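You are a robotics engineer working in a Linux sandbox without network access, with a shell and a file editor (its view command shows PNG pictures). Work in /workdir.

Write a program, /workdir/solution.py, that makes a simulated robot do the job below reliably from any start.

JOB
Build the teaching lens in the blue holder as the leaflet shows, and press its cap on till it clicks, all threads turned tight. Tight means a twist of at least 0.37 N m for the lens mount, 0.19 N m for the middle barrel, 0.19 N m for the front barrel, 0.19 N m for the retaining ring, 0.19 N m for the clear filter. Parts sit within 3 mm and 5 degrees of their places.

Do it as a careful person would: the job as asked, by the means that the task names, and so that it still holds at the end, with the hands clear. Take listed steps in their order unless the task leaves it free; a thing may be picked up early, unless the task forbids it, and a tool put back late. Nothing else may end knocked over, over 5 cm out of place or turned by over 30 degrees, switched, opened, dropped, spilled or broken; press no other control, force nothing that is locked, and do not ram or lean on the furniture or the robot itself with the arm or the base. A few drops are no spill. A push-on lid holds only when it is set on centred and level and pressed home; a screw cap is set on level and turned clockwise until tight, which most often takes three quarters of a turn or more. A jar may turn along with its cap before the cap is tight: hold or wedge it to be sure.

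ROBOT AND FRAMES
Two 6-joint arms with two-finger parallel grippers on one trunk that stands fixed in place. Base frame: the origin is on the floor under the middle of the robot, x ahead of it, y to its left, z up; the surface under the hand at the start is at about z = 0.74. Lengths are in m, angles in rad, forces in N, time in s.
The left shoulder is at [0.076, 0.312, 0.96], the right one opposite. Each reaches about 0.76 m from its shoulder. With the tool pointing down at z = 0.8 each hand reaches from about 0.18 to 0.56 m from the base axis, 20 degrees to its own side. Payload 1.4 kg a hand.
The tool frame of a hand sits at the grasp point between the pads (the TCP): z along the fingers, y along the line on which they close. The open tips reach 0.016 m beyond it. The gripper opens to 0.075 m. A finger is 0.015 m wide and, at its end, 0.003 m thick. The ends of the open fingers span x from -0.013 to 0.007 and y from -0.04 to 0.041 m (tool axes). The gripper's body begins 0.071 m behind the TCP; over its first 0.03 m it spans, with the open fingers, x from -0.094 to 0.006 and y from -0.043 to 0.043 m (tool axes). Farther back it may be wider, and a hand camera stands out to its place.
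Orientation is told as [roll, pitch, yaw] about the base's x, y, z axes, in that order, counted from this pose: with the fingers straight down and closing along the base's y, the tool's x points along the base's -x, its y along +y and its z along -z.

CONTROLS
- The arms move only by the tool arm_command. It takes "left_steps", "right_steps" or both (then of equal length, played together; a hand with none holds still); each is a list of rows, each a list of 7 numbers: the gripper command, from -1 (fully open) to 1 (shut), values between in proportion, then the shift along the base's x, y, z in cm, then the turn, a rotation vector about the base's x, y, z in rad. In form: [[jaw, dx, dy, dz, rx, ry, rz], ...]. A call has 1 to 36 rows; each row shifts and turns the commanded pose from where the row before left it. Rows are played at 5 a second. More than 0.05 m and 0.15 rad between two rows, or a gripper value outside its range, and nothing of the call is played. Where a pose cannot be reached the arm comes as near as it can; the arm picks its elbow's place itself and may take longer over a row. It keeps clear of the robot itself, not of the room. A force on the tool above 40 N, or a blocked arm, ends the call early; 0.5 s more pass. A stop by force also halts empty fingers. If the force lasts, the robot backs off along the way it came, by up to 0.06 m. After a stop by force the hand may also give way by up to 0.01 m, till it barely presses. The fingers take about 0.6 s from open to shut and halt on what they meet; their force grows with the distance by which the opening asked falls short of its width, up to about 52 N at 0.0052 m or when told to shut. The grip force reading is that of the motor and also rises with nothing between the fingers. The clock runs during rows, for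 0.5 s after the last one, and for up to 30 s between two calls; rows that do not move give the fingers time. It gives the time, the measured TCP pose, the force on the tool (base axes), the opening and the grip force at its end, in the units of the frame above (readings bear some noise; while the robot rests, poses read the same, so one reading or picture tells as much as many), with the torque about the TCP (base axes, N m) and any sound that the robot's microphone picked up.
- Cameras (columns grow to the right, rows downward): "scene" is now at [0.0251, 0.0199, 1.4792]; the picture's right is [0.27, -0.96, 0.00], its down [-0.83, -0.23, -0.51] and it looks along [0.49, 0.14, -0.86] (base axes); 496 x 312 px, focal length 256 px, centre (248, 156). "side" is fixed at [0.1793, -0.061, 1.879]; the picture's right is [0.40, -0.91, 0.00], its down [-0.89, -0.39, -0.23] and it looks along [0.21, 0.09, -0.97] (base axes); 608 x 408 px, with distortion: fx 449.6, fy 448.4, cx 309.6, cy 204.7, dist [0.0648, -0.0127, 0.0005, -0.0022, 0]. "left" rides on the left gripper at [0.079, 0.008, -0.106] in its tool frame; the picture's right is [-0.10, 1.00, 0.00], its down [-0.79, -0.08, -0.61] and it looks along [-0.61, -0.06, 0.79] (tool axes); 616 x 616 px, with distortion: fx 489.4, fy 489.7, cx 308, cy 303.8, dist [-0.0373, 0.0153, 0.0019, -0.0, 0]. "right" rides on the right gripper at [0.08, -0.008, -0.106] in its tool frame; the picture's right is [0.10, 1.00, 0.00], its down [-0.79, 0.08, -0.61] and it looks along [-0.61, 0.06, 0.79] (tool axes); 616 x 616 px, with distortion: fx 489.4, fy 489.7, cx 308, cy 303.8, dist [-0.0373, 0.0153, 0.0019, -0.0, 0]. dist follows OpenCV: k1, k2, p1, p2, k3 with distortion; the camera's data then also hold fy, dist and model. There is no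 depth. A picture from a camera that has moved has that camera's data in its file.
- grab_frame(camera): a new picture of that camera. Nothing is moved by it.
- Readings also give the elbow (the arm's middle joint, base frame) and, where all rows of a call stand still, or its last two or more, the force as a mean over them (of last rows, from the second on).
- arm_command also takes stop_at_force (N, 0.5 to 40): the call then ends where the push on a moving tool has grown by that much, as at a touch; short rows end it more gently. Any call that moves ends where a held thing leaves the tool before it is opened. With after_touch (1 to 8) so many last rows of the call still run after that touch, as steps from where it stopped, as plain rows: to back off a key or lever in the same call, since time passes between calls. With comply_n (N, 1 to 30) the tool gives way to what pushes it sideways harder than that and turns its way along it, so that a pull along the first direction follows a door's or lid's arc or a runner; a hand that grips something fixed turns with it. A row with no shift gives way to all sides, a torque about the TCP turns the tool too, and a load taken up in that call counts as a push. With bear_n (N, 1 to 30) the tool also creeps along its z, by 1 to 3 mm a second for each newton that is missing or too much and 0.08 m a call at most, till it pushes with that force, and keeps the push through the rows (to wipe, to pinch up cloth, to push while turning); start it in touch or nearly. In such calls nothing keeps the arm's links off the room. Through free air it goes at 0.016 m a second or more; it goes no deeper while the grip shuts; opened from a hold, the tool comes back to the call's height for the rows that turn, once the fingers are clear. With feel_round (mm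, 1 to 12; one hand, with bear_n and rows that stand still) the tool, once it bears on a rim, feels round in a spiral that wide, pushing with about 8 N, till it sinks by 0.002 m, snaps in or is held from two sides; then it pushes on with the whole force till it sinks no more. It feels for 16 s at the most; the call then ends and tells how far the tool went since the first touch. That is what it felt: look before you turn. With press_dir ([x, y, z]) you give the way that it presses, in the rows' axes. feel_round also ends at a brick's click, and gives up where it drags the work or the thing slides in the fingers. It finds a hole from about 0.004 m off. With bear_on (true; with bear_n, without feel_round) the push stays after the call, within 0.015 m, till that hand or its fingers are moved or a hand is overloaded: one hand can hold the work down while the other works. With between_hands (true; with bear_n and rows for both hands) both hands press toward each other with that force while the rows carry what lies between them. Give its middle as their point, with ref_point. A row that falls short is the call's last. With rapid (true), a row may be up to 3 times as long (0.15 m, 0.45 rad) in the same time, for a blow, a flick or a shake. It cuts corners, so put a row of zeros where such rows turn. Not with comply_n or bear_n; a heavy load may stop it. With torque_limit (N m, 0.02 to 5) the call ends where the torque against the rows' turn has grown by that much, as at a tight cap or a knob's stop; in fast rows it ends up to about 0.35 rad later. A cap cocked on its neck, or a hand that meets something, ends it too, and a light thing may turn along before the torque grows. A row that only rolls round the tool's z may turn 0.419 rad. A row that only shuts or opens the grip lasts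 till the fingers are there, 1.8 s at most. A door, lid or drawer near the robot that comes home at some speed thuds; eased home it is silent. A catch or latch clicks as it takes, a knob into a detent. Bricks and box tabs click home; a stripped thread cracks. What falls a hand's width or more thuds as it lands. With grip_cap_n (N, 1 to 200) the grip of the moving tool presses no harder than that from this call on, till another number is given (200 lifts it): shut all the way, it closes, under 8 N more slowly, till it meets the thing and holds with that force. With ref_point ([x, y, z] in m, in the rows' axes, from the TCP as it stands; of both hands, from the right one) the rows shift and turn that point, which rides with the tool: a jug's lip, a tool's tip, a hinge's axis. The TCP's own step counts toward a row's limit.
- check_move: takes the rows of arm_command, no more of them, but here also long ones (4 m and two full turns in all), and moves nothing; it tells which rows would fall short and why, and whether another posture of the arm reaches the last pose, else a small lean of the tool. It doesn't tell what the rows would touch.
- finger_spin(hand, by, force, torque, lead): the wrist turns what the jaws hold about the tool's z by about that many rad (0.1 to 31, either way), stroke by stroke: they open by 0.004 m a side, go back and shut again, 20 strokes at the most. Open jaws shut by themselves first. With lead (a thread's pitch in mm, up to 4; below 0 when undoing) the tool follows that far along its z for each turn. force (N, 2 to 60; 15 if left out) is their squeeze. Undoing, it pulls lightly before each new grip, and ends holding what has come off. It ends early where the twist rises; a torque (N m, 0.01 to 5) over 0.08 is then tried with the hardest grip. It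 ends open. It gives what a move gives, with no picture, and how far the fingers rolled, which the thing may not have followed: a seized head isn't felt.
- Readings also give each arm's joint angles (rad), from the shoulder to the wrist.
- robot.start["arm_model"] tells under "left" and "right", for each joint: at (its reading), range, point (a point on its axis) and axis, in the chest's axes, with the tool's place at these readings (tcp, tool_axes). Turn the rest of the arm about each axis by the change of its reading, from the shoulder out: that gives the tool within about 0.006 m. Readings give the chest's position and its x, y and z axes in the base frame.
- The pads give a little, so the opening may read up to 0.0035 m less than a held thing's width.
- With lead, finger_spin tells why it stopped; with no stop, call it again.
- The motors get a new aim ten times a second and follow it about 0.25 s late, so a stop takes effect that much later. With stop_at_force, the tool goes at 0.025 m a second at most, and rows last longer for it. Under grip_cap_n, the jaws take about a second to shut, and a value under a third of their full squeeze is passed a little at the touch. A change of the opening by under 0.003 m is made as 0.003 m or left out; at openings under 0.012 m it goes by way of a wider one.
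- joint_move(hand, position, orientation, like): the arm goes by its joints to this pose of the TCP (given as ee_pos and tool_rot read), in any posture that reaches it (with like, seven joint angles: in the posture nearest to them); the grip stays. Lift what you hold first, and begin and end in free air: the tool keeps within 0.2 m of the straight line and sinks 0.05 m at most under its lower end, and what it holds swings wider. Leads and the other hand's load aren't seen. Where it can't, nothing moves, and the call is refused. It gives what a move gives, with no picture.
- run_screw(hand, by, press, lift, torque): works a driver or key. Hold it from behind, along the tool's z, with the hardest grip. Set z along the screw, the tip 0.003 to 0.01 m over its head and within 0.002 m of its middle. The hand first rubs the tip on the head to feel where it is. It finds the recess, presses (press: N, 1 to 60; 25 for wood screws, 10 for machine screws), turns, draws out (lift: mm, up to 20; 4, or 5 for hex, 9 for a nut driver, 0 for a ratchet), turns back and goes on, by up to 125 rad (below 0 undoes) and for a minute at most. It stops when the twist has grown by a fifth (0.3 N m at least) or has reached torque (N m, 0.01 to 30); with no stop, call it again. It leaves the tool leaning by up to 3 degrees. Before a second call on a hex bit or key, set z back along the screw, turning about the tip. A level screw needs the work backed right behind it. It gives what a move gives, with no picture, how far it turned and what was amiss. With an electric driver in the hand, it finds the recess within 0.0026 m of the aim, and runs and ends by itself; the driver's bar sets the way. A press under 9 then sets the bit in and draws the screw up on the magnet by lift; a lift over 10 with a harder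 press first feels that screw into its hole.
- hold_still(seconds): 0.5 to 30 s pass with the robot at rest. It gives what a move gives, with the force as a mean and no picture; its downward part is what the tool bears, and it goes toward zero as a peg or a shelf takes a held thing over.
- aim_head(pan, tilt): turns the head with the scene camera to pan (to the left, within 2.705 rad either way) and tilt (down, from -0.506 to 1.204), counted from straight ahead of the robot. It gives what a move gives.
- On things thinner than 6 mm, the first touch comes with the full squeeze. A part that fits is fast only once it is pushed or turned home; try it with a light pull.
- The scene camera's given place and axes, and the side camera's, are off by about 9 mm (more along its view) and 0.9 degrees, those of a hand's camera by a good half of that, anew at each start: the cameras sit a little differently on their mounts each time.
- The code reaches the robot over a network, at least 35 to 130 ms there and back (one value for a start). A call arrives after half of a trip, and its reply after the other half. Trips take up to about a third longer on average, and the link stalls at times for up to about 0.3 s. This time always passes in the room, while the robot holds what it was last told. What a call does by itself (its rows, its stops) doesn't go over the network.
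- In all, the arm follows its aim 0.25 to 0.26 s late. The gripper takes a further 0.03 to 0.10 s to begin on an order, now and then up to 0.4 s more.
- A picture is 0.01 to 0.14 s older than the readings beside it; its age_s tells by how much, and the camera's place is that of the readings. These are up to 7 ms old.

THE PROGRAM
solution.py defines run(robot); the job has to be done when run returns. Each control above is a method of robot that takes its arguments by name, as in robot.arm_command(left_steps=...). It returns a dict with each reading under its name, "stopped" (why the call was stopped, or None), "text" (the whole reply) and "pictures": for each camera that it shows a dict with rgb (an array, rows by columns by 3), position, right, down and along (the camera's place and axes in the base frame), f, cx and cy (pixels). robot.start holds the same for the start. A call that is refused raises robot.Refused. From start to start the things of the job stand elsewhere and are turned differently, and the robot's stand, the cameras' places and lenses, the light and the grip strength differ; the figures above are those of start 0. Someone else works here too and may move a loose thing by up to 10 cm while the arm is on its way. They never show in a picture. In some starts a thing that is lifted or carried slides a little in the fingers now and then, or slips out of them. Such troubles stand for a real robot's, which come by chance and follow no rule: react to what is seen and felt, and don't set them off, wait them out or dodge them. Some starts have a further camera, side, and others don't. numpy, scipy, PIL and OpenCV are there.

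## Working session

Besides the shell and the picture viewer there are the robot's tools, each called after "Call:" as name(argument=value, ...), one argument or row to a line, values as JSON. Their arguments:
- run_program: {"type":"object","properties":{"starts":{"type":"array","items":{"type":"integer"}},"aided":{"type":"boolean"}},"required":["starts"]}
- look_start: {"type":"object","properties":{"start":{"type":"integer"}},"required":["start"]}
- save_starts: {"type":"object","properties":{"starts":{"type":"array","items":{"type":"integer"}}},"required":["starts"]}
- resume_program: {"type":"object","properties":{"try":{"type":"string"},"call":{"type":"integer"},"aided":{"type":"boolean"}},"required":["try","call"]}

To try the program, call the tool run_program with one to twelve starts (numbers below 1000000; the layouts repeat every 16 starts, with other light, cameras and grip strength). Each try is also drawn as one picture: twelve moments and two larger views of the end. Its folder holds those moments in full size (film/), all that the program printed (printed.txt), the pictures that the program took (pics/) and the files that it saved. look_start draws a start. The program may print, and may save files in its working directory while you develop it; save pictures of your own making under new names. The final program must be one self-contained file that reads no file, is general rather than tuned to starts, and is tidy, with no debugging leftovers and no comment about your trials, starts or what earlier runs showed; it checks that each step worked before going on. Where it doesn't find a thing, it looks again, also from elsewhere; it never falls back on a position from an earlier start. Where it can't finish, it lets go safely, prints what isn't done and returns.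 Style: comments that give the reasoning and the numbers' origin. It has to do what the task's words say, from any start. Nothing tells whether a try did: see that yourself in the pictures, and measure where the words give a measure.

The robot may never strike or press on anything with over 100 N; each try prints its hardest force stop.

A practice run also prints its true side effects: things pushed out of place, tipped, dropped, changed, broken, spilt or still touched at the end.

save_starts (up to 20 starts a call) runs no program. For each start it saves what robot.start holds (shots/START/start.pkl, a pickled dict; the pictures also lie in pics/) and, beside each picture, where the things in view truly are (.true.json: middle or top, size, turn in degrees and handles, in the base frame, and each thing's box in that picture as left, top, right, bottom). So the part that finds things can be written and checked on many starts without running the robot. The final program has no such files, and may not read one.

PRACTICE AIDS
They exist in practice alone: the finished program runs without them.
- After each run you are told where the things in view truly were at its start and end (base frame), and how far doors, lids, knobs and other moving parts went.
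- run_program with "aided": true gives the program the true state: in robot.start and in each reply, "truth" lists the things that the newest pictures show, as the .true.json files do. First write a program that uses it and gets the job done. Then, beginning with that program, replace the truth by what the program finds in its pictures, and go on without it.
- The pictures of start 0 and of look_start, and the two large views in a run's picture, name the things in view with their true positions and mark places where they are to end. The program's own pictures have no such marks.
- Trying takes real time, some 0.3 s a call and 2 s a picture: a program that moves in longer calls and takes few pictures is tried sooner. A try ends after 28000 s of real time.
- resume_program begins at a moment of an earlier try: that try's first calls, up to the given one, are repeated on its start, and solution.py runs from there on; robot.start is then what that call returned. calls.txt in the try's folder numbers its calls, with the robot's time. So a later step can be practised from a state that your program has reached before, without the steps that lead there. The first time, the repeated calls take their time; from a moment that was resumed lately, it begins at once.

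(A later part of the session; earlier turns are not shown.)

```bash
cd /workdir; cat src/g_bench.py src/h_planner.py
```

```text
# ----------------------------------------------------------------------------------------------
# Looking
# ----------------------------------------------------------------------------------------------

class Record:
    """How well a loose part is known. The leaflet's drawings can pass for parts, but only poorly or
    from one place, so a record is sure when the part has fitted well and from two places."""

    def __init__(self):
        self.score, self.eyes, self.sure = 0.0, [], False

    def note(self, score, eye):
        if all(norm(eye - other) > 0.07 for other in self.eyes):
            self.eyes.append(eye)
        self.score = max(self.score, score)
        self.sure = self.sure or len(self.eyes) > 1 and self.score > 0.55


class Bench:
    """What is known of the table, and the looking that keeps it up to date."""

    def __init__(self, robot):
        self.robot, self.last = robot, robot.start
        self.rig = Rig()
        self.hands = {side: Hand(self, side) for side in SIDES}
        self.loose = {}  # the records of the parts that have a place on the table
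        self.dropped = set()  # parts that may not stand on their feet
        self.built = []
        self.stack = HOLDER.shape
        self.heard = ""

    def call(self, name, **arguments):
        reply = getattr(self.robot, name)(**arguments)
        self.heard += str(reply.get("heard", ""))
        if "clock" in reply:
            self.last = reply
            if why_stopped(reply):
                self.resync()
        return reply

    def resync(self):
        """A stop, in whatever call, sets the commands of both arms to their measured poses."""
        for hand in self.hands.values():
            hand.command, hand.bias = hand.reading(), np.zeros(6)

    def hand_for(self, place):
        """The hand that looks at this place."""
        return self.hands["left" if place[1] > -0.1 else "right"]

    def note_standing(self, part, foot, spread):
        self.rig.put(part, foot, spread)
        self.loose[part] = Record()
        self.loose[part].sure = True
        self.dropped.discard(part)

    def lose(self, part, place):
        """Notes that a part has left the fingers above this place, and may lie anyhow."""
        self.rig.put(part, place, 0.03)
        self.loose.pop(part, None)
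        self.dropped.add(part)

    def picture(self, hand):
        """A view from the hand at rest. Its pose is taken from the same readings that steer the
        arm, since the place given with the picture differs from them by a millimetre."""
        for _ in range(4):
            before = hand.read("ee_pos")
            self.call("hold_still", seconds=0.5)
            if norm(hand.read("ee_pos") - before) < 0.0005:
                break
        view = View(self.call("grab_frame", camera=hand.side)["pictures"][hand.side])
        view.q = hand.joints()
        self.rig.new_posture(hand.side, view.q)
        return view

    def shape_of(self, thing):
        return self.stack if thing is HOLDER else thing.shape

    def block_hand(self, hand, view):
        place, axes = self.rig.mount(hand.side)
        view.blocked[:] = 0
        block_gripper(view, (place, axes), float(hand.read("opening")))
        if hand.load:
            view.block((hull_points(hand.load.shape, *hand.grasp) - place) @ axes, 4)

    def measure_load(self, hand, view):
        """Finds the part between the fingers, farther afield if it has slid."""
        part, (place, axes) = hand.load, self.rig.mount(hand.side)
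        opening, shape = float(hand.read("opening")), part.shape
        if part.soft:
            shape = shape.squashed(axes[1], min(1.0, opening / (2 * part.wall)))
        view.blocked[:] = 0
        foot, axis = axes.T @ (hand.grasp[0] - place), axes.T @ hand.grasp[1]
        fits = [find(shape, view, foot, axis, 14, 0.03, 0.06)]
        if fits[0] is None or fits[0].score < 0.5:
            fits += [find(shape, view, foot, rot(axes[1] * swing) @ axis, 50, 0.1, 0.1) for swing in (-0.15, 0, 0.15)]
        fit = max(filter(None, fits), key=lambda fit: fit.score, default=None)
        say('  load', part.name, fit and ('score %.2f' % fit.score, len(fits), ((place + axes @ fit.foot - hand.grasp[0]) * 1e3).round(1).tolist(), np.degrees(np.cross(hand.grasp[1], axes @ fit.axis)).round(1).tolist()))  # DEV
        if fit is None or fit.score < (0.35 if hand.read("finger_force") > 2 else 0.45) or opening < 1.2 * part.wall:
            raise Trouble(f"the {part.name} is not in the fingers")
        hand.grasp = place + axes @ fit.foot, axes @ fit.axis

    def take_in(self, hand, view, thing, fit):
        X = edge_points(self.shape_of(thing), view, fit.foot, fit.axis)[0]
        return len(X) > 0 and self.rig.learn(hand.side, view.q, thing, fit, float(np.mean((X - fit.foot) @ fit.axis)))

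    def look(self, hand, view=None, seen=(), only=None):
        """Finds the known things where they are expected, nearest first since they hide one
        another, and learns from them. Returns their fits, with those already seen."""
        view, seen, rig = view or self.picture(hand), dict(seen), self.rig
        self.block_hand(hand, view)
        eye = rig.camera(hand.side, view.q)[0]
        for thing in only or sorted([HOLDER, *self.loose], key=lambda thing: norm(rig.place(thing) - eye)):
            shape = self.shape_of(thing)
            foot, axis, G = rig.expect(hand.side, view.q, thing)
            if foot[2] < 0.03 or norm(foot) > 0.45:
                continue
            X, _, _, _, share = edge_points(shape, view, foot, axis)
            if thing not in seen and len(X) > 30 and share > (0.2 if thing is HOLDER and self.built else 0.55):
                middle = X.mean(0)
                F = frame_of(middle / norm(middle))
                A = F.T @ np.hstack([np.eye(3), -skew(middle - foot) @ frame_of(axis)[:, :2]]) @ G
                doubt = 3 * np.sqrt(np.diag(A @ rig.C @ A.T)) / norm(middle)
                reach = int(np.clip(max(doubt[:2]) * view.f[0], 7, 100))
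                fit = find(shape, view, foot, axis, reach, min(doubt[2], 0.1))
                if (fit is not None and fit.score > 0.4
                        and (reach < 20 or thing is HOLDER or has_colour(thing, view, fit.foot, fit.axis))
                        and self.take_in(hand, view, thing, fit)):
                    seen[thing] = fit
                elif share > 0.8 and thing in self.loose and (not fit or fit.score < 0.3 or self.loose[thing].score < 0.6):
                    self.loose[thing] = Record()
                if thing is HOLDER or thing not in seen: say('  seen' if thing in seen else '  MISS', thing.name, fit and ('score %.2f share %.2f' % (fit.score, share), ((fit.foot + fit.axis * ((middle - foot) @ axis) - foot - axis * ((middle - foot) @ axis)) * 1e3).round(1).tolist()))  # DEV
            if thing in seen:
                foot, axis = seen[thing].foot, seen[thing].axis
                if thing in self.loose:
                    self.loose[thing].note(seen[thing].score, eye)
            view.block(hull_points(shape, foot, axis), 3)
        return seen

    def scan(self, hand, view=None):
        """Like look, but also tells the parts in the picture by shape and colour alone, so that new,
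        moved and mistaken ones are put right."""
        view, rig = view or self.picture(hand), self.rig
        seen = self.look(hand, view)
        self.block_hand(hand, view)
        view.block(hull_points(self.stack, *rig.expect(hand.side, view.q, HOLDER)[:2]), 4)
        eye, axes, _ = rig.camera(hand.side, view.q)
        wanted = [part for part in KIT if part not in self.built and part is not hand.load]
        for part, fit in list(sightings(wanted, view, (eye, axes))):
            foot, old = eye + axes @ fit.foot, self.loose.get(part, Record())
            beside = [other for other in self.loose if norm((rig.place(other) - foot)[:2])
                      < 0.7 * (other.shape.radius + part.shape.radius)]
            if any(other in seen and (other is part or seen[other].evidence > fit.evidence) for other in beside):
                continue
            if part not in beside and fit.score < old.score + 0.05 * old.sure:
                continue
            if any(self.loose[other].score > fit.score for other in beside if other not in seen and other is not part):
                continue
            say('  NEW', part.name, '%.2f' % fit.score, foot.round(3), 'was %.2f' % old.score, [o.name for o in beside] or '')  # DEV
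            for other in beside:
                del self.loose[other]
                seen.pop(other, None)
            rig.put(part, foot, 0.02)
            self.loose[part] = Record()
            view.blocked[:] = 0
            if self.take_in(hand, view, part, fit):
                seen[part] = fit
                self.loose[part].note(fit.score, eye)
            else: say('  (not on table)')  # DEV
        return seen

    def place_on_lens(self, hand, view, part):
        """The part's foot and lean, if it shows on the lens: on its axis, else perched on its top."""
        self.block_hand(hand, view)
        base, up, _ = self.rig.expect(hand.side, view.q, HOLDER)
        # The lens's own edges are left out, or its top would pass for the part.
        for pixel in edge_points(self.stack, view, base, up, 1.0)[1]:
            cv2.circle(view.blocked, tuple(pixel.round().astype(int).tolist()), 2, 1, -1)
        top = max(self.stack.height, part.seat)
        leaning = [rot(frame_of(up) @ heading(a) * 0.2) @ up for a in np.arange(6) * math.pi / 3]
        for guesses in ([(z, up, 10, 0.0) for z in np.arange(part.seat, top + 0.005, 0.004)],
                        [(top, axis, 45, 0.06, 0.1) for axis in [up] + leaning]):
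            fits = []
            for z, *guess in guesses:
                shape = Shape(np.vstack([part.shape.rings, self.stack.rings - np.array([0, 0, z, z]) / MM]),
                              part.shape.edges)
                shape.radius, shape.height = part.shape.radius, part.shape.height
                fits.append(find(shape, view, base + up * z, *guess))
            fits = [fit for fit in fits if fit and fit.score > 0.5 and (fit.foot - base) @ up > part.seat - 0.0025]
            if fits:
                fit = max(fits, key=lambda fit: fit.evidence)
                break
        else:
            return None
        # A picture tells directions better than distances, so the ray to the part's top is cut with
        # the axis, provided that it passes near.
        rim = fit.foot + fit.axis * part.shape.height
        A = np.column_stack([up, -rim / norm(rim)])
        cut = np.linalg.lstsq(A, -base, rcond=None)[0]
        offset = self.rig.camera(hand.side, view.q)[1] @ (fit.foot - base)
        if norm(A @ cut + base) < 0.002 and abs(norm(rim) - cut[1]) < 0.005:
            offset = UP * (cut[0] - part.shape.height)
        say('  on lens', part.name, 'score %.2f z %.1f aside %.1f lean %.1f depth %.1f' % (fit.score, offset[2] * 1e3, norm(A @ cut + base) * 1e3, math.degrees(norm(between(up, fit.axis))), (norm(rim) - cut[1]) * 1e3), (offset * 1e3).round(1))  # DEV
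        return self.rig.place(HOLDER) + offset, norm(between(up, fit.axis))


# ----------------------------------------------------------------------------------------------
# Planning ways and grips
# ----------------------------------------------------------------------------------------------

PARK = {side: (np.array([0.24, 0.52 * s, 0.96]), aim(0.6 * s, 0)) for side, s in SIDES.items()}
RELAY_TILTS = np.r_[np.arange(0.35, 0.8, 0.08), np.arange(0.8, 1.05, 0.03)]


def lens_height(part):
    """The height of the lens when it is this part's turn."""
    return max([HOLDER.shape.height] + [p.seat + p.shape.height for p in KIT[:KIT.index(part)]])


def clear_height(side, p, R):
    """How far a gripping pose has to rise for the hand and its part to be above all parts."""
    return FLOOR + 0.014 - min(TABLE, lowest(hand_balls(side, p, R, WIDE_OPEN)))


class Planner(Bench):
    def posts(self, without=(), top=0.0):
        """What stands on the table, as upright cylinders; the lens at least as tall as top."""
        x, y, _ = self.rig.place(HOLDER)
        posts = [(x, y, 0.044, TABLE + 0.024), (x, y, 0.03, TABLE + max(top, self.stack.height))]
        posts += [(x, y + d, 0.016, TABLE + 0.009) for d in (-0.055, 0.055)]  # the holder's two tabs
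        return posts + [(*self.rig.place(part)[:2], part.shape.radius, TABLE + part.shape.height)
                        for part in self.loose if part not in without]

    def travel_gap(self, hand, p, R):
        load = hull_points(hand.load.shape, *hand.grasp)[::2] if hand.load else None
        balls = hand_balls(hand.side, p, R, 2 * hand.load.wall if hand.load else WIDE_OPEN, load)
        return min(gap_to_posts(balls, self.posts()[1:2]), gap_to_stand(balls), lowest(balls) - FLOOR + 0.006)

    def route(self, hand, start, goal):
        """Corners of the shortest way found above the parts and clear of the lens, or None. It keeps
        18 mm off if it can, else 8 mm; less only near an end that is itself nearer."""
        ends = [(p, self.travel_gap(hand, p, R) - 0.002) for p, R in (start, goal)]

        def detours(p, R):
            out, corners = heading(bearing(hand.side, p)), []
            for z in [p[2]] + [z for z in np.arange(0.83, 1.0, 0.025) if z > p[2]]:
                for shift in (0 * out, -0.07 * out, -0.14 * out, 0.07 * np.cross(UP, out), -0.07 * np.cross(UP, out)):
                    if hand.reaches(np.r_[p[:2], z] + shift, R, 0.36):
                        corners.append((np.r_[p[:2], z] + shift, R))
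            return corners

        def free(a, b, clearance):
            poses = line(*a, *b, 0.012, 0.1)
            for p, R in poses[2::4] + poses[::4] + poses[1::2]:
                need = min([clearance] + [gap + 0.2 * norm(p - end) for end, gap in ends])
                if self.travel_gap(hand, p, R) < need or not hand.reaches(p, R, 0.36):
                    return False
            return True

        if free(start, goal, 0.018):
            return [goal]
        for clearance in (0.018, 0.008):
            firsts = [corner for corner in detours(*start) if free(start, corner, clearance)]
            lasts = [corner for corner in detours(*goal) if free(corner, goal, clearance)]
            ways = [[start, a, b, goal] for a in firsts for b in lasts]
            for way in sorted(ways, key=lambda way: sum(norm(a[0] - b[0]) for a, b in zip(way, way[1:]))):
                if free(way[1], way[2], clearance):
                    return way[1:]
        return None

    def travel(self, hand, p, R):
        """Moves a hand through free air. Only one arm works at a time; the other waits aside."""
        other = self.hands["left" if hand.side == "right" else "right"]
        if p is not PARK[hand.side][0] and norm(other.pose()[0] - PARK[other.side][0]) > 0.06:
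            self.travel(other, *PARK[other.side])
        start = hand.pose()
        corners = self.route(hand, start, (p, R))
        if corners is None:
            raise Trouble(f"no free way for the {hand.side} hand to {p.round(3)}")
        hand.bias = np.zeros(6)
        poses = []
        for a, b in zip([start] + corners, corners):
            poses += line(*a, *b, 0.03, 0.12) + [b]  # a still row, so that the corner isn't cut
        hand.move(poses + [(p, R)])

    def viewpoint(self, hand, target, yaw, tilt, distance):
        """The tool pose from which the target shows in the free upper part of the picture."""
        R = aim(yaw, tilt)
        place, axes = self.rig.mount(hand.side)
        ray = axes @ [0, -0.33, 1]
        return target - R @ (place + ray / norm(ray) * distance), R

    def go_to_see(self, hand, target, swing=0.0, tilt=-0.3, distance=0.34):
        """Brings the camera to look at a place, as steeply as the arm allows. False if it can't."""
        hand.jaw = -1.0
        for tilt in np.arange(tilt, 0.75, 0.1):
            pose = self.viewpoint(hand, target, bearing(hand.side, target) + swing, tilt, distance)
            if hand.reaches(*pose) and self.travel_gap(hand, *pose) > 0.03 and self.route(hand, hand.pose(), pose):
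                self.travel(hand, *pose)
                return True
        return False

    def grip_gap(self, hand, p, R, opening, posts):
        """The room around the open hand on its way down to a grip; negative if that's out of reach."""
        balls = hand_balls(hand.side, p, R, opening)
        body = balls[balls[:, 3] > 0]
        if not (lowest(body) > TABLE + 0.001 and hand.reaches(p, R, 0.57)
                and hand.reaches(p + UP * clear_height(hand.side, p, R), R, 0.4)):
            return -1.0
        # The arm is modelled more coarsely than the fingers, so stand and lens get a wider berth.
        return min(gap_to_stand(balls) - 0.005, gap_to_posts(body, posts[1:2]) - 0.008,
                   *(gap_to_posts(balls + [0, 0, z, 0], posts) for z in (0, 0.015)))

    def best_grip(self, hand, part, foot, tilts, posts, room=0.003):
        """(cost, yaw, tilt) of the best way to take a part, or None. Wanted: 12 mm of room, the
        first of the tilts, the hand in line with the arm, and the elbow not nearly straight."""
        grips = []
        for rank, tilt in enumerate(tilts):
            for swing in sorted(np.arange(-1.5, 1.51, 0.15), key=abs):
                cost = 0.2 * abs(swing) + 0.1 * rank
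                if grips and cost >= min(grips)[0]:
                    break
                yaw = bearing(hand.side, foot) + swing
                pose = grip_pose(part, foot, yaw, tilt)
                gap = self.grip_gap(hand, *pose, jaw_gap(part.wall), posts)
                if gap > room:
                    elbow = self.rig.motors_for(hand.side, *pose)[2]
                    grips.append((cost + 100 * max(0.0, 0.012 - gap) + 2 * max(0.0, 0.7 - elbow), yaw, tilt))
        return min(grips, default=None)

    def building_tilts(self, part):
        """Tilts with which the left hand can bring this part onto the lens and turn it there."""
        hand, place = self.hands["left"], self.rig.place(HOLDER)
        swing = 0.6 if part.fit == "thread" else 0
        for tilt in np.arange(0.42, 0.7, 0.04):
            if all(hand.reaches(*grip_pose(part, place + UP * (lens_height(part) + 0.015), bearing("left", place) + s,
                                           tilt), 0.65) for s in (-swing, swing)):
                break
        return [tilt, tilt + 0.05, tilt + 0.1]

    def relay_grips(self, part, posts, room=0.003):
        """(cost, yaw, tilt, side) for each hand that can take the part at all, the best first."""
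        foot = self.rig.place(part)
        grips = [(self.best_grip(hand, part, foot, RELAY_TILTS, posts, room), side) for side, hand in self.hands.items()]
        return sorted((*grip, side) for grip, side in grips if grip)

    def free_spot(self, hand, part, tilt, away_from=None):
        """A place and yaw where this hand can set the part down, such that the left one can take it
        up when its turn comes. It keeps to x < 0.56, well in front of the leaflet."""
        left, now, then = self.hands["left"], self.posts([part]), self.posts([part], lens_height(part))
        spots = []
        for x in np.arange(0.28, 0.56, 0.02):
            for y in np.arange(-0.2, 0.6, 0.02):
                spot = np.array([x, y, TABLE])
                room = gap_to_posts(np.array([[x, y, TABLE, part.shape.radius]]), now)
                far = max(norm((spot - shoulder(side))[:2]) for side in ("left", hand.side))
                if room > 0.018 and far < 0.55 and (away_from is None or norm(spot - away_from) > 0.22):
                    spots.append((norm(spot - self.rig.place(part)) * 0.5 + 2 * max(0.0, far - 0.47)
                                  + 6 * max(0.0, 0.05 - room), x, y))
        tilts = self.building_tilts(part)[:1]
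        for _, x, y in sorted(spots):
            spot = np.array([x, y, TABLE])
            down = self.best_grip(hand, part, spot, [tilt], now, 0.008)
            if down and self.best_grip(left, part, spot, tilts, then, 0.008):
                return spot, down[1]
        return None
```

```bash
cd /workdir; cat src/j_handler.py
```

```text
# ----------------------------------------------------------------------------------------------
# Finding, taking up and setting down the parts
# ----------------------------------------------------------------------------------------------

# Places to look at. From 0.34 m a picture covers about 0.4 by 0.3 m.
STATIONS = [np.array([x, y, TABLE]) for i, y in enumerate((0.2, 0.4, 0.6, 0.02, -0.18, -0.4))
            for x in (0.32, 0.47, 0.62)[::(-1) ** (i + 1)]]
# Swing, tilt and distance of views of the holder that differ enough to tell the joints' errors apart.
CALIBRATION_VIEWS = [(0, -0.1, 0.33), (0.6, 0.1, 0.28), (-0.6, -0.1, 0.28), (-0.5, 0.4, 0.26), (0.1, 0.3, 0.22)]


class Handler(Righter):
    def blue_places(self):
        """Places of the blue patches in the work area as the head camera sees it, largest first."""
        for pan in (0.2, -0.4, 0.7):
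            self.call("aim_head", pan=pan, tilt=1.0)
            view = View(self.call("grab_frame", camera="scene")["pictures"]["scene"])
            red, green, blue = np.moveaxis(view.rgb.astype(int), 2, 0)
            _, _, stats, centres = cv2.connectedComponentsWithStats(((blue - red > 35) & (blue - green > 15)).astype(np.uint8))
            eye, axes = view.given
            for i in np.argsort(-stats[1:, cv2.CC_STAT_AREA])[:3] + 1:
                ray = axes @ view.rays(centres[i])[0]
                place = eye + ray * (TABLE + 0.015 - eye[2]) / ray[2]
                if in_work_area(place):
                    yield np.r_[place[:2], TABLE]

    def calibrate(self, hand):
        """Learns an arm's errors afresh from views of the holder, which can't be mistaken for anything
        else. False unless all views but one at most agree."""
        rig, found = self.rig, []
        rig.forget(hand.side)
        for swing, tilt, distance in CALIBRATION_VIEWS:
            if self.go_to_see(hand, rig.place(HOLDER), swing, tilt, distance):
                view = self.picture(hand)
                if not found:
                    rig.reset(rig.first[hand.side] + rig.MOUNT, *measure_mount(hand.side, [view]))
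                seen = self.look(hand, view, only=[HOLDER])
                found.append(bool(seen))
                if seen:
                    self.look(hand, view, seen)
        return any(found) and found.count(False) < 2

    def survey(self):
        """Finds the holder and all parts, and calibrates both arms on the way."""
        left, right = self.hands.values()
        for hand in (left, right):
            hand.move(line(*hand.pose(), *PARK[hand.side], 0.04, 0.12))
        for place in self.blue_places():
            self.rig.put(HOLDER, place, 0.015)
            if self.calibrate(left):
                break
        else:
            raise Trouble("the holder was not found")
        for hand in (left, right):
            if hand is right and not self.calibrate(right):
                self.calibrate(right)
            for target in STATIONS:
                if hand is self.hand_for(target) and self.go_to_see(hand, target):
                    self.scan(hand)

    def is_sure(self, part):
        return part in self.loose and self.loose[part].sure

    def confirm(self, part, lenient=False):
        """Looks from several sides at the place where the part is thought to be. If lenient, a poor
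        fit will do that shows in all of them."""
        hand = self.hand_for(self.rig.place(part))
        for swing, tilt in ((0.5, 0.1), (-0.5, 0.1), (0, -0.3)):
            if self.go_to_see(hand, self.rig.place(part), swing, tilt, 0.27):
                self.scan(hand)
            if self.is_sure(part) or part not in self.loose:
                break
        else:
            self.loose[part].sure = lenient and len(self.loose[part].eyes) > 2
        return self.is_sure(part)

    def stand_up(self, part, place):
        """Sets the part at this place on its foot if need be. False if it isn't there."""
        pose = self.examine(part, place)
        if pose and pose[1][2] > 0.7:
            self.note_standing(part, pose[0], 0.004)
        elif pose:
            self.set_right(part, *pose)
        return pose is not None

    def search_from(self, hand, part, sweep):
        """Looks for a part from where the hand is, and follows up what shows. Unless it was dropped,
        the first sweep expects it to stand."""
        self.loose.pop(part, None)
        view = self.picture(hand)
        seen = self.scan(hand, view)
        self.block_hand(hand, view)
        for thing, fit in seen.items():
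            if thing is not part:
                view.block(hull_points(self.shape_of(thing), fit.foot, fit.axis), 3)
        eye, axes, _ = self.rig.camera(hand.side, view.q)
        if part in self.loose and self.confirm(part, lenient=sweep == 2):
            return True
        if not sweep and part not in self.dropped:
            return False
        fits = [fit for _, fit in sightings([part], view, (eye, axes), fallen=True) if fit.score > 0.48]
        fit = max(fits, key=lambda fit: fit.evidence, default=None)
        say('  fallen?', [('%.2f' % f.score, (eye + axes @ f.foot).round(3).tolist()) for f in fits])  # DEV
        return fit is not None and self.stand_up(part, eye + axes @ (fit.foot + fit.axis * part.shape.height / 2))

    def search(self, part):
        """Looks for a part where it was last seen, then everywhere, then from other sides."""
        last = self.rig.place(part)
        say('search', part.name, last, part in self.loose and self.loose[part].score)  # DEV
        if in_work_area(last) and self.confirm(part):
            return
        stations = sorted(STATIONS, key=lambda station: norm(station - last))
        stations.sort(key=lambda station, first=self.hand_for(stations[0]): self.hand_for(station) is not first)
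        for sweep, view in enumerate(((0, 0.0, 0.3), (0.7, -0.2, 0.27), (-0.7, 0.1, 0.27))):
            for target in filter(in_work_area, [last] + stations):
                hand = self.hand_for(target)
                if self.go_to_see(hand, target, *view) and self.search_from(hand, part, sweep):
                    return
        self.loose.pop(part, None)
        raise DeadEnd(f"the {part.name} was not found")

    def take_stock(self):
        """Makes sure of every part that is left: each is also an obstacle, and only when all are
        accounted for can none have been taken for a similar one."""
        for _ in range(2 * len(KIT)):
            unsure = [part for part in KIT if part not in self.built and not self.is_sure(part)]
            dropped = [part for part in KIT if part not in self.built and part in self.dropped]
            if unsure:
                self.search(min(unsure, key=lambda part: part not in self.loose))
            elif dropped:
                self.stand_up(dropped[0], self.rig.place(dropped[0]))
            else:
                return
        raise Trouble("the parts could not all be made out")

    def pick(self, hand, part, yaw, tilt):
        """Takes the part up. False if things turn out not to stand as the grip was planned for."""
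        rig, planned = self.rig, self.rig.place(part)
        hand.jaw = jaw_command(jaw_gap(part.wall))
        p, R = grip_pose(part, planned, yaw, tilt)
        p = p + UP * clear_height(hand.side, p, R)
        for distance in np.arange(0.16, 0.24, 0.01):
            pose = self.viewpoint(hand, planned + UP * part.shape.height / 2, yaw, tilt, distance)
            if hand.reaches(*pose) and self.travel_gap(hand, *pose) > 0.016:
                p = pose[0]
                break
        self.travel(hand, p, R)
        if part not in self.scan(hand):
            self.loose[part] = Record()
            return False
        p, R = grip_pose(part, rig.place(part), yaw, tilt)
        if (norm(rig.place(part) - planned) > 0.006
                or self.grip_gap(hand, p, R, jaw_gap(part.wall), self.posts([part])) < 0.0015):
            return False
        above = p + UP * clear_height(hand.side, p, R)
        self.travel(hand, above, R)
        hand.go(p + UP * 0.004, R)
        if part not in self.look(hand):
            hand.go(above, R)
            return False
        hand.take(part, rig.place(part), yaw, tilt)
        del self.loose[part]
        p, R = hand.pose()
        hand.go(np.r_[p[:2], above[2]], R, step=0.02)
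        self.measure_load(hand, self.picture(hand))
        return True

    def lower(self, hand, base, yaw, entry):
        """Lowers the held part along the vertical through base till it rests; returns the height of
        its foot. Above the height entry, where it is still free, its drift is steered against. A
        push of a few newtons tells resting on something from the joints' sticking."""
        least, stalls = 1.0, 0
        for step in range(50):
            miss = hand.held()[0] - base
            say('    foot', (miss * 1e3).round(1))  # DEV
            stalls = stalls + 1 if miss[2] > least - 0.0007 else 0
            if stalls == 4:
                break
            least = min(least, miss[2])
            if step and not stalls and miss[2] > entry - 0.002:
                hand.bias[:2] -= 0.6 * miss[:2]
            hand.bias[2] = 0
            pose = hand.pose_to_hold(base + UP * (miss[2] - (0.002 if stalls else 0.004)), yaw)
            hand.move([pose] * 2, push=stalls and 1 + 0.7 * stalls)
        return miss[2]

    def set_down(self, hand, spot, yaw):
        part = hand.load
        p, R = hand.pose_to_hold(spot, yaw)
        rise = clear_height(hand.side, p, R)
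        self.travel(hand, p + UP * rise, R)
        view = self.picture(hand)
        self.measure_load(hand, view)
        self.scan(hand, view)
        hand.go(*hand.pose_to_hold(spot + UP * 0.012, yaw))
        if self.lower(hand, spot, yaw, 0.0) > 0.005:
            raise Trouble(f"something is in the way of the {part.name}")
        self.note_standing(part, hand.held()[0], 0.002)
        hand.let_go()
        p, R = hand.pose()
        hand.go(p + UP * rise, R, step=0.02)
        self.look(hand)

    def relay(self, part, away_from=None):
        """Moves a part to a free spot that is handy for the left arm. False if there is no way to."""
        for _, yaw, tilt, side in self.relay_grips(part, self.posts([part])):
            hand = self.hands[side]
            if self.free_spot(hand, part, tilt, away_from):
                say('relay', part.name, side, '%.2f %.2f' % (yaw, tilt))  # DEV
                if self.pick(hand, part, yaw, tilt):
                    self.put_aside(hand, away_from)
                return True
        return False

    def put_aside(self, hand, away_from=None):
        R = hand.pose_to_hold(np.zeros(3), 0.0)[1]
        spot = self.free_spot(hand, hand.load, math.acos(-R[2, 2]), away_from)
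        if spot is None:
            raise Trouble(f"no room to set the {hand.load.name} down")
        self.set_down(hand, *spot)

    def make_room(self):
        """Moves away, while that can still be done, the parts that the growing lens would shut in."""
        for part in KIT[len(self.built) + 1:]:
            for _ in range(3):
                self.take_stock()
                if norm(self.rig.place(part) - self.rig.place(HOLDER)) > 0.3:
                    break
                posts = self.posts(KIT[:KIT.index(part) + 1], lens_height(part))
                if any(self.best_grip(hand, part, self.rig.place(part), RELAY_TILTS, posts, 0.006)
                       for hand in self.hands.values()) or not self.relay(part):
                    break

    def fetch(self, part):
        """Gets the part into the left hand: as it stands, else by way of a free spot, else after
        moving a neighbour that is in the way."""
        left = self.hands["left"]
        for _ in range(10):
            self.take_stock()
            foot = self.rig.place(part)
            grip = self.best_grip(left, part, foot, self.building_tilts(part), self.posts([part]))
            say('fetch', part.name, foot, grip and np.round(grip, 2))  # DEV
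            if grip:
                if self.pick(left, part, *grip[1:]):
                    return
            elif not self.relay(part):
                near = sorted(set(self.loose) - {part}, key=lambda other: norm(self.rig.place(other) - foot))
                if not any(self.relay_grips(part, self.posts([part, other])) and self.relay(other, foot)
                           for other in near[:3]):
                    break
        raise Trouble(f"the {part.name} could not be taken")
```

```bash
cd /workdir; cat src/k_job.py; cat dev/devtools.py dev/res.py dev/main.py dev/z3.py
```

```text
# ----------------------------------------------------------------------------------------------
# Building the lens
# ----------------------------------------------------------------------------------------------

class Job(Handler):
    turned = 0.0  # how far the current part has been screwed in
    fastened = False  # whether it has been felt to be tight or heard to click

    def look_at_work(self, hand):
        """One picture shows both the held part and the lens, so their offset is free of the arm's errors."""
        view = self.picture(hand)
        self.measure_load(hand, view)
        self.look(hand, view)
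        say('    held', ((hand.held()[0] - self.rig.place(HOLDER)) * 1e3).round(1)); truly(self, hand.load.name)  # DEV

    def approach(self, hand, yaw):
        """Carries the part low, where a fall does little harm, till it is near a lens that has grown tall."""
        foot, base = hand.held()[0], self.rig.place(HOLDER)
        way = (foot - base) * [1, 1, 0]
        if self.stack.height > foot[2] - TABLE:
            for distance in np.arange(0.1, norm(way) - 0.04, 0.03):
                pose = hand.pose_to_hold(base + way / norm(way) * distance + UP * (FLOOR + 0.014 - TABLE), yaw)
                if self.travel_gap(hand, *pose) > 0.018 and len(self.route(hand, hand.pose(), pose) or ()) == 1:
                    self.travel(hand, *pose)
                    return

    def insert(self, hand):
        """Brings the held part down onto its seat, or onto the start of its thread."""
        part, rig = hand.load, self.rig
        yaw = bearing(hand.side, rig.place(HOLDER)) + (0.6 if part.fit == "thread" else 0)
        above = max(self.stack.height, FLOOR - TABLE) + 0.014
        self.approach(hand, yaw)
        self.travel(hand, *hand.pose_to_hold(rig.place(HOLDER) + UP * above, yaw))
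        if not part.soft:  # In the light grip, a part that meets a rim would swivel and wedge.
            hand.set_jaws(0)
        self.look_at_work(hand)
        if hand.tip_height() < part.tip - 0.003:
            raise Trouble(f"the {part.name} is held too low")
        for _ in range(3):
            for _ in range(3):
                p, R = hand.pose_to_hold(rig.place(HOLDER) + UP * (self.stack.height + 0.007), yaw)
                hand.go(p, R)
                hand.settle(p, R, hand.grasp[0], tries=2)
                self.look_at_work(hand)
                if norm((hand.held()[0] - rig.place(HOLDER))[:2]) < 0.0015:
                    break
            checkpoint(self, 'hover ' + part.name)  # DEV
            base = rig.place(HOLDER)
            for radius in (0.002, 0.004, 0.006, None):
                z = self.lower(hand, base, yaw, part.entry)
                if z < part.rest + 0.0025:
                    return
                if radius:  # It stands on a rim: rub it round in a small circle till it finds the bore.
                    circle = [base + UP * (z - 0.002) + heading(a) * radius for a in np.linspace(0, 2 * math.pi, 10)]
                    hand.move([hand.pose_to_hold(foot, yaw) for foot in circle], push=2.0)
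            self.look_at_work(hand)
            hand.bias = np.zeros(6)
        raise Trouble(f"the {part.name} does not go in")

    def swung(self, p, R, angle, step):
        """Poses that turn a pose about the lens's axis."""
        base, n = self.rig.place(HOLDER), max(1, math.ceil(abs(angle) / step))
        turns = [turn(angle * k / n) for k in range(1, n + 1)]
        return [(base + T @ (p - base), T @ R) for T in turns]

    def swing_range(self, hand, part, tilt):
        """The yaws between which the hand can turn a part on the lens."""
        base = self.rig.place(HOLDER)
        ends = []
        for step in (-0.1, 0.1):
            yaw = bearing(hand.side, base)
            for _ in range(12):
                if not hand.reaches(*grip_pose(part, base + UP * (part.rest + 0.003), yaw + step, tilt), 0.6):
                    break
                yaw += step
            ends.append(yaw)
        return ends

    def foot_on_thread(self, part):
        done = np.clip(self.turned / (part.turns * 2 * math.pi), 0, 1)
        return self.rig.place(HOLDER) + UP * (part.rest + done * (part.seat - part.rest))

    def regrip(self, hand, part, yaw, tilt):
        """Lets go, swings the open fingers round to this yaw and grips again."""
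        hand.let_go()
        foot, now = self.foot_on_thread(part), yaw_of(hand.pose()[1])
        p, R = grip_pose(part, foot + UP * 0.002, now, tilt)
        hand.move([(p, R)] + self.swung(p, R, yaw - now, 0.14))
        hand.settle(*grip_pose(part, foot, yaw, tilt), within=0.0008)
        hand.grip(part, foot, firm=True)

    def screw(self, hand, part):
        """Turns the part in, stroke by stroke, and tightens it. One that jams long before its
        thread's end has gone on askew and is taken off again."""
        tilt, thread = self.building_tilts(part)[0], part.turns * 2 * math.pi
        low, high = self.swing_range(hand, part, tilt)
        while self.turned < thread + 5:
            # A firmer push on the first stroke makes the thread catch.
            stopped = self.stroke(hand, low, push=1.0 if self.turned else 3.0, torque_limit=0.4)
            if stopped or hand.read("ft_torque")[2] > 0.25:
                self.regrip(hand, part, (low + high) / 2 + 0.3, tilt)
                if self.tighten(hand, part):
                    if self.turned > 0.7 * thread:
                        self.fastened = True
                        return
                    break
            self.regrip(hand, part, high, tilt)
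        self.turned = min(self.turned, thread)
        while self.turned > -0.5:
            self.regrip(hand, part, low, tilt)
            self.stroke(hand, high)
        self.turned = 0.0
        raise Trouble(f"the thread of the {part.name} does not run")

    def stroke(self, hand, yaw, **options):
        """Turns the held part about the lens's axis to this yaw. Returns why it stopped short, or None."""
        p, R = hand.pose()
        hand.bias[2:] = 0
        stopped = hand.play(self.swung(p, R, yaw - yaw_of(R), 0.1), **options)
        self.turned += yaw_of(R) - yaw_of(hand.pose()[1])
        say('    turned %.2f' % self.turned, ((hand.held()[0] - self.rig.place(HOLDER)) * 1e3).round(1))  # DEV
        return stopped

    def tighten(self, hand, part):
        """Twists in small steps up to 0.2 N m more than is asked (the reading is good to 0.05 N m,
        and the fingers slip only at over 1 N m). False if the part just turns on."""
        for pose in self.swung(*hand.pose(), -0.6, 0.03):
            hand.move([pose] * 3, push=1.0)
            if hand.read("ft_torque")[2] > max(part.torque + 0.2, 0.5):
                return True
        self.turned += 0.6
        return False

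    def press(self, hand):
        """Presses the cap harder and harder till it snaps home; push fits take 30 N at the most."""
        p, R = hand.pose()
        for force in np.arange(5.0, 33.0, 3.0):
            hand.move([(p, R)] * 3, push=force)
            say('    press', force, ((hand.held()[0] - self.rig.place(HOLDER)) * 1e3).round(1))  # DEV
            if "snap" in self.heard or "click" in self.heard:
                self.fastened = True
                return
        raise Trouble("the cap does not click")

    def is_seated(self, part, found):
        return (found is not None and found[1] < 0.07
                and norm(found[0] - self.rig.place(HOLDER) - UP * part.seat) < 0.0025)

    def inspect(self, hand, part):
        """Lifts the open hand off the lens and looks for the part there, from up to three sides unless
        it shows seated. Returns its foot and lean, or None."""
        (p, R), found = hand.pose(), None
        p[2] = max(p[2], TABLE + max(self.stack.height, part.rest + part.shape.height) + 0.035, 0.82)
        hand.bias = np.zeros(6)
        hand.go(p, R, step=0.015)
        for swing in (None, 0.5, -0.5):
            if swing:
                pose = self.swung(p, R, bearing(hand.side, p) + swing - yaw_of(R), 9.0)[-1]
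                hand.go(*pose)
            view = self.picture(hand)
            self.look(hand, view)
            truly(self, part.name)  # DEV
            found = self.place_on_lens(hand, view, part) or found
            if self.is_seated(part, found):
                break
        return found

    def retake(self, hand, part, foot):
        """Grips a part that stands on the lens, from the hand's place above it."""
        yaw, tilt = bearing(hand.side, foot), self.building_tilts(part)[0]
        p, R = grip_pose(part, foot, yaw, tilt)
        hand.jaw = jaw_command(jaw_gap(part.wall))
        hand.go(np.r_[p[:2], max(hand.pose()[0][2], p[2] + part.shape.height)], R)
        hand.go(p + UP * 0.004, R)
        hand.take(part, foot, yaw, tilt)

    def recover(self, part):
        """After a mishap: lifts the hands clear and sets down what they still hold, unless it is fast
        on the lens. Returns the foot and lean of the current part if it has stayed on the lens."""
        found = None
        for hand in self.hands.values():
            load, (p, R) = hand.load, hand.pose()
            foot = hand.held()[0] if load else p
            over_lens = norm((foot - self.rig.place(HOLDER))[:2]) < 0.04
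            hand.bias = np.zeros(6)
            if load and not (self.turned or self.fastened):
                rise = max(FLOOR, TABLE + self.stack.height * over_lens) + 0.014 - foot[2]
                hand.play(line(p, R, p + UP * max(rise, 0.0), R, 0.01, 0.1))
                if self.holds(hand):
                    self.put_aside(hand)
                    continue
                self.lose(load, foot)
                truly(self, load.name)  # DEV
            elif not over_lens:
                hand.play(line(p, R, np.r_[p[:2], max(p[2], FLOOR + 0.03)], R, 0.01, 0.1))
            hand.load = None
            hand.set_jaws(WIDE_OPEN)
            if over_lens and hand.side == "left" and part not in self.loose:
                found = self.inspect(hand, part)
        if self.turned and found is None:
            return self.foot_on_thread(part), 0.0
        return found

    def holds(self, hand):
        try:
            self.measure_load(hand, self.picture(hand))
        except Trouble:
            return False
        return True

    def fit(self, part, found):
        """Fits the part, from the table or from where it was found on the lens."""
        hand = self.hands["left"]
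        if found is None:
            self.make_room()
            self.fetch(part)
        else:
            self.retake(hand, part, found[0])
        if not self.turned:
            self.heard = ""
            self.insert(hand)
        else:
            hand.set_jaws(0)
        if part.fit == "thread":
            self.screw(hand, part)
        elif part.fit == "snap":
            self.press(hand)
        hand.let_go()
        return self.inspect(hand, part)

    def add(self, part):
        """Tries until the part is in place. A loose part that has been felt to reach its seat counts
        as seated unless a picture shows otherwise."""
        self.turned, self.fastened = 0.0, False
        found, mishap = None, False
        for _ in range(12):
            try:
                found = self.recover(part) if mishap else self.fit(part, found)
            except Trouble as trouble:
                print(f"Trouble: {trouble}")
                say('TROUBLE', trouble, [(h.load.name, h.held()[0]) for h in self.hands.values() if h.load])  # DEV
                mishap = True
                continue
            if self.fastened or part.fit == "loose" and (self.is_seated(part, found) or not (found or mishap)):
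                self.built.append(part)
                self.stack = self.stack.carrying(part.shape, part.seat)
                checkpoint(self, 'built ' + part.name)  # DEV
                return
            mishap = False
        raise DeadEnd(f"the {part.name} could not be fitted")

    def build(self):
        if self.loose or self.built: self.survey = lambda: None  # DEV
        self.survey()
        checkpoint(self, 'surveyed')  # DEV
        for part in KIT[len(self.built):]:
            self.add(part)
        self.travel(self.hands["left"], *PARK["left"])
        say('DONE')  # DEV

    def give_up(self):
        """Leaves things safe as far as that can be done: nothing in the fingers, the hands aside."""
        steps = [lambda: self.recover(KIT[min(len(self.built), len(KIT) - 1)])]
        steps += [lambda hand=hand: self.travel(hand, *PARK[hand.side]) for hand in self.hands.values()]
        for step in steps:
            try:
                step()
            except (Trouble, DeadEnd, self.robot.Refused) as trouble:
                print(f"Could not clear away: {trouble}")


def run(robot):
    job = Job(robot)
    try:
        job.build()
    except (Trouble, DeadEnd, robot.Refused) as trouble:
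        print(f"Stopped: {trouble}")
        job.give_up()
    missing = [part.name for part in KIT if part not in job.built]
    print("Not fitted: " + ", ".join(missing) if missing else "The lens is built and its cap has clicked.")


# ---- development only
import pickle, traceback, time, sys
np.set_printoptions(precision=4, suppress=True, linewidth=200)


def say(*a):
    with open('say.txt', 'a') as f:
        print(*a, file=f)


class Recorder:
    def __init__(s, robot, n=0):
        s.r = robot; s.start = robot.start; s.Refused = robot.Refused; s.n = n; s.log = []; s.truth = {}; s.job = None; s.wall = {}; s.t0 = time.time()
        s.std = set(robot.start) | {h + x for h in SIDES for x in ('_mean force', " joints allow a turn about the tool's z of")} | {'truth'}
        s.note(robot.start)

    def note(s, r):
        for t in r.get('truth') or []:
            s.truth[t['name']] = t

    def __getattr__(s, name):
        def f(**k):
            t0 = time.time(); r = getattr(s.r, name)(**k); s.n += 1; s.note(r); s.wall[name] = s.wall.get(name, 0) + time.time() - t0
            e = dict(n=s.n, name=name, k=k, r={a: b for a, b in r.items() if a not in ('pictures', 'text')})
            if name == 'grab_frame':
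                e['state'] = freeze(s.job); say('#%d picture' % s.n, k['camera'])
            elif name == 'arm_command':
                h = 'left' if 'left_steps' in k else 'right'; e['cmd0'] = s.job.hands[h].command
                p, R = s.job.rig.tool(h, np.array(r[h + '_joint angles'])[[0, 1, 3, 4, 5, 6]])
                say('#%d t=%.0f %s rows %d' % (s.n, r['clock'], h[0], len(k[h + '_steps'])), 'p', p, 'yaw %.2f' % yaw_of(R), 'F', r.get(h + '_mean force') or r[h + '_force'], 'T', r[h + '_ft_torque'],
                    'op', r[h + '_opening'], r[h + '_finger_force'], {a: b for a, b in k.items() if 'steps' not in a} or '', r['stopped'] or '', {a: b for a, b in r.items() if a not in s.std} or '')
            s.log.append(e)
            return r
        return f

    def save(s):
        pickle.dump(s.log, open('log.pkl', 'wb')); say('TIME wall %.0f cpu %.0f' % (time.time() - s.t0, time.process_time()), {k: round(v) for k, v in s.wall.items()})


def freeze(job):
    ix = lambda p: None if p is None else THINGS.index(p)
    d = {k: v for k, v in job.__dict__.items() if k not in ("robot", "hands", "rig", "stack", "last", "survey")}
    import io
    class P(pickle.Pickler):
        def persistent_id(s, o): return ('part', THINGS.index(o)) if isinstance(o, Part) else ('record', pickle.dumps(o.__dict__)) if isinstance(o, Record) else None
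    b = io.BytesIO()
    P(b).dump(dict(job=d, rig=job.rig.__dict__, stack=job.stack.__dict__, last={a: v for a, v in job.last.items() if a not in ('pictures', 'text')},
                   hands={h: {k: v for k, v in x.__dict__.items() if k not in ('job', 'rig')} for h, x in job.hands.items()}))
    return b.getvalue()


def thaw(job, data):
    import io
    class U(pickle.Unpickler):
        def persistent_load(s, i):
            if i[0] == 'part': return THINGS[i[1]]
            r = Record(); r.__dict__.update(pickle.loads(i[1])); return r
    d = U(io.BytesIO(data)).load()
    job.__dict__.update(d['job']); job.rig.__dict__.update(d['rig'])
    for h in SIDES: job.hands[h].__dict__.update(d['hands'][h])
    job.stack = HOLDER.shape
    for p in job.built: job.stack = job.stack.carrying(p.shape, p.seat)
    return d


def checkpoint(job, tag):
    rec = job.robot
    pickle.dump((freeze(job), rec.truth), open('state_%d.pkl' % rec.n, 'wb')); say('== CHECKPOINT', rec.n, tag)


def truly(job, *names):
    for n in names:
        t = job.robot.truth.get(n)
        if t: say('  TRUTH', n, t['centre'], 'foot', t['foot_top_z'], 'yaw', t['yaw'], 'tilt', t['tilt'])


def harness(robot, body, resume=None):
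    rec = Recorder(robot, resume[1] if resume else 0); job = Job(rec); rec.job = job
    if resume:
        try:
            data, truth = pickle.load(open('/workdir/runs/%s/state_%d.pkl' % resume, 'rb'))
        except FileNotFoundError:
            data, truth = next(e['state'] for e in pickle.load(open('/workdir/runs/%s/log.pkl' % resume[0], 'rb')) if e['n'] == resume[1]), {}
        thaw(job, data); rec.truth = truth
        if 'clock' not in robot.start:
            job.last = thaw(job, data)['last']; rec.std |= set(job.last)
    try:
        body(job)
    except Exception:
        say('ERROR', ' < '.join('%s:%d' % (f.name, f.lineno) for f in traceback.extract_tb(sys.exc_info()[2])[:0:-1]), repr(sys.exc_info()[1])); print(traceback.format_exc().strip().split('\n')[-1][:200])
    finally:
        rec.save()
RESUME = None


def run(robot):
    harness(robot, Job.build, RESUME)
RESUME = ('033_start136', 500)
def body(job):
    job.recover(KIT[5]); job.survey = lambda: None; job.add(KIT[5]); job.add(KIT[6])
def run(robot):
    harness(robot, body, RESUME)
```

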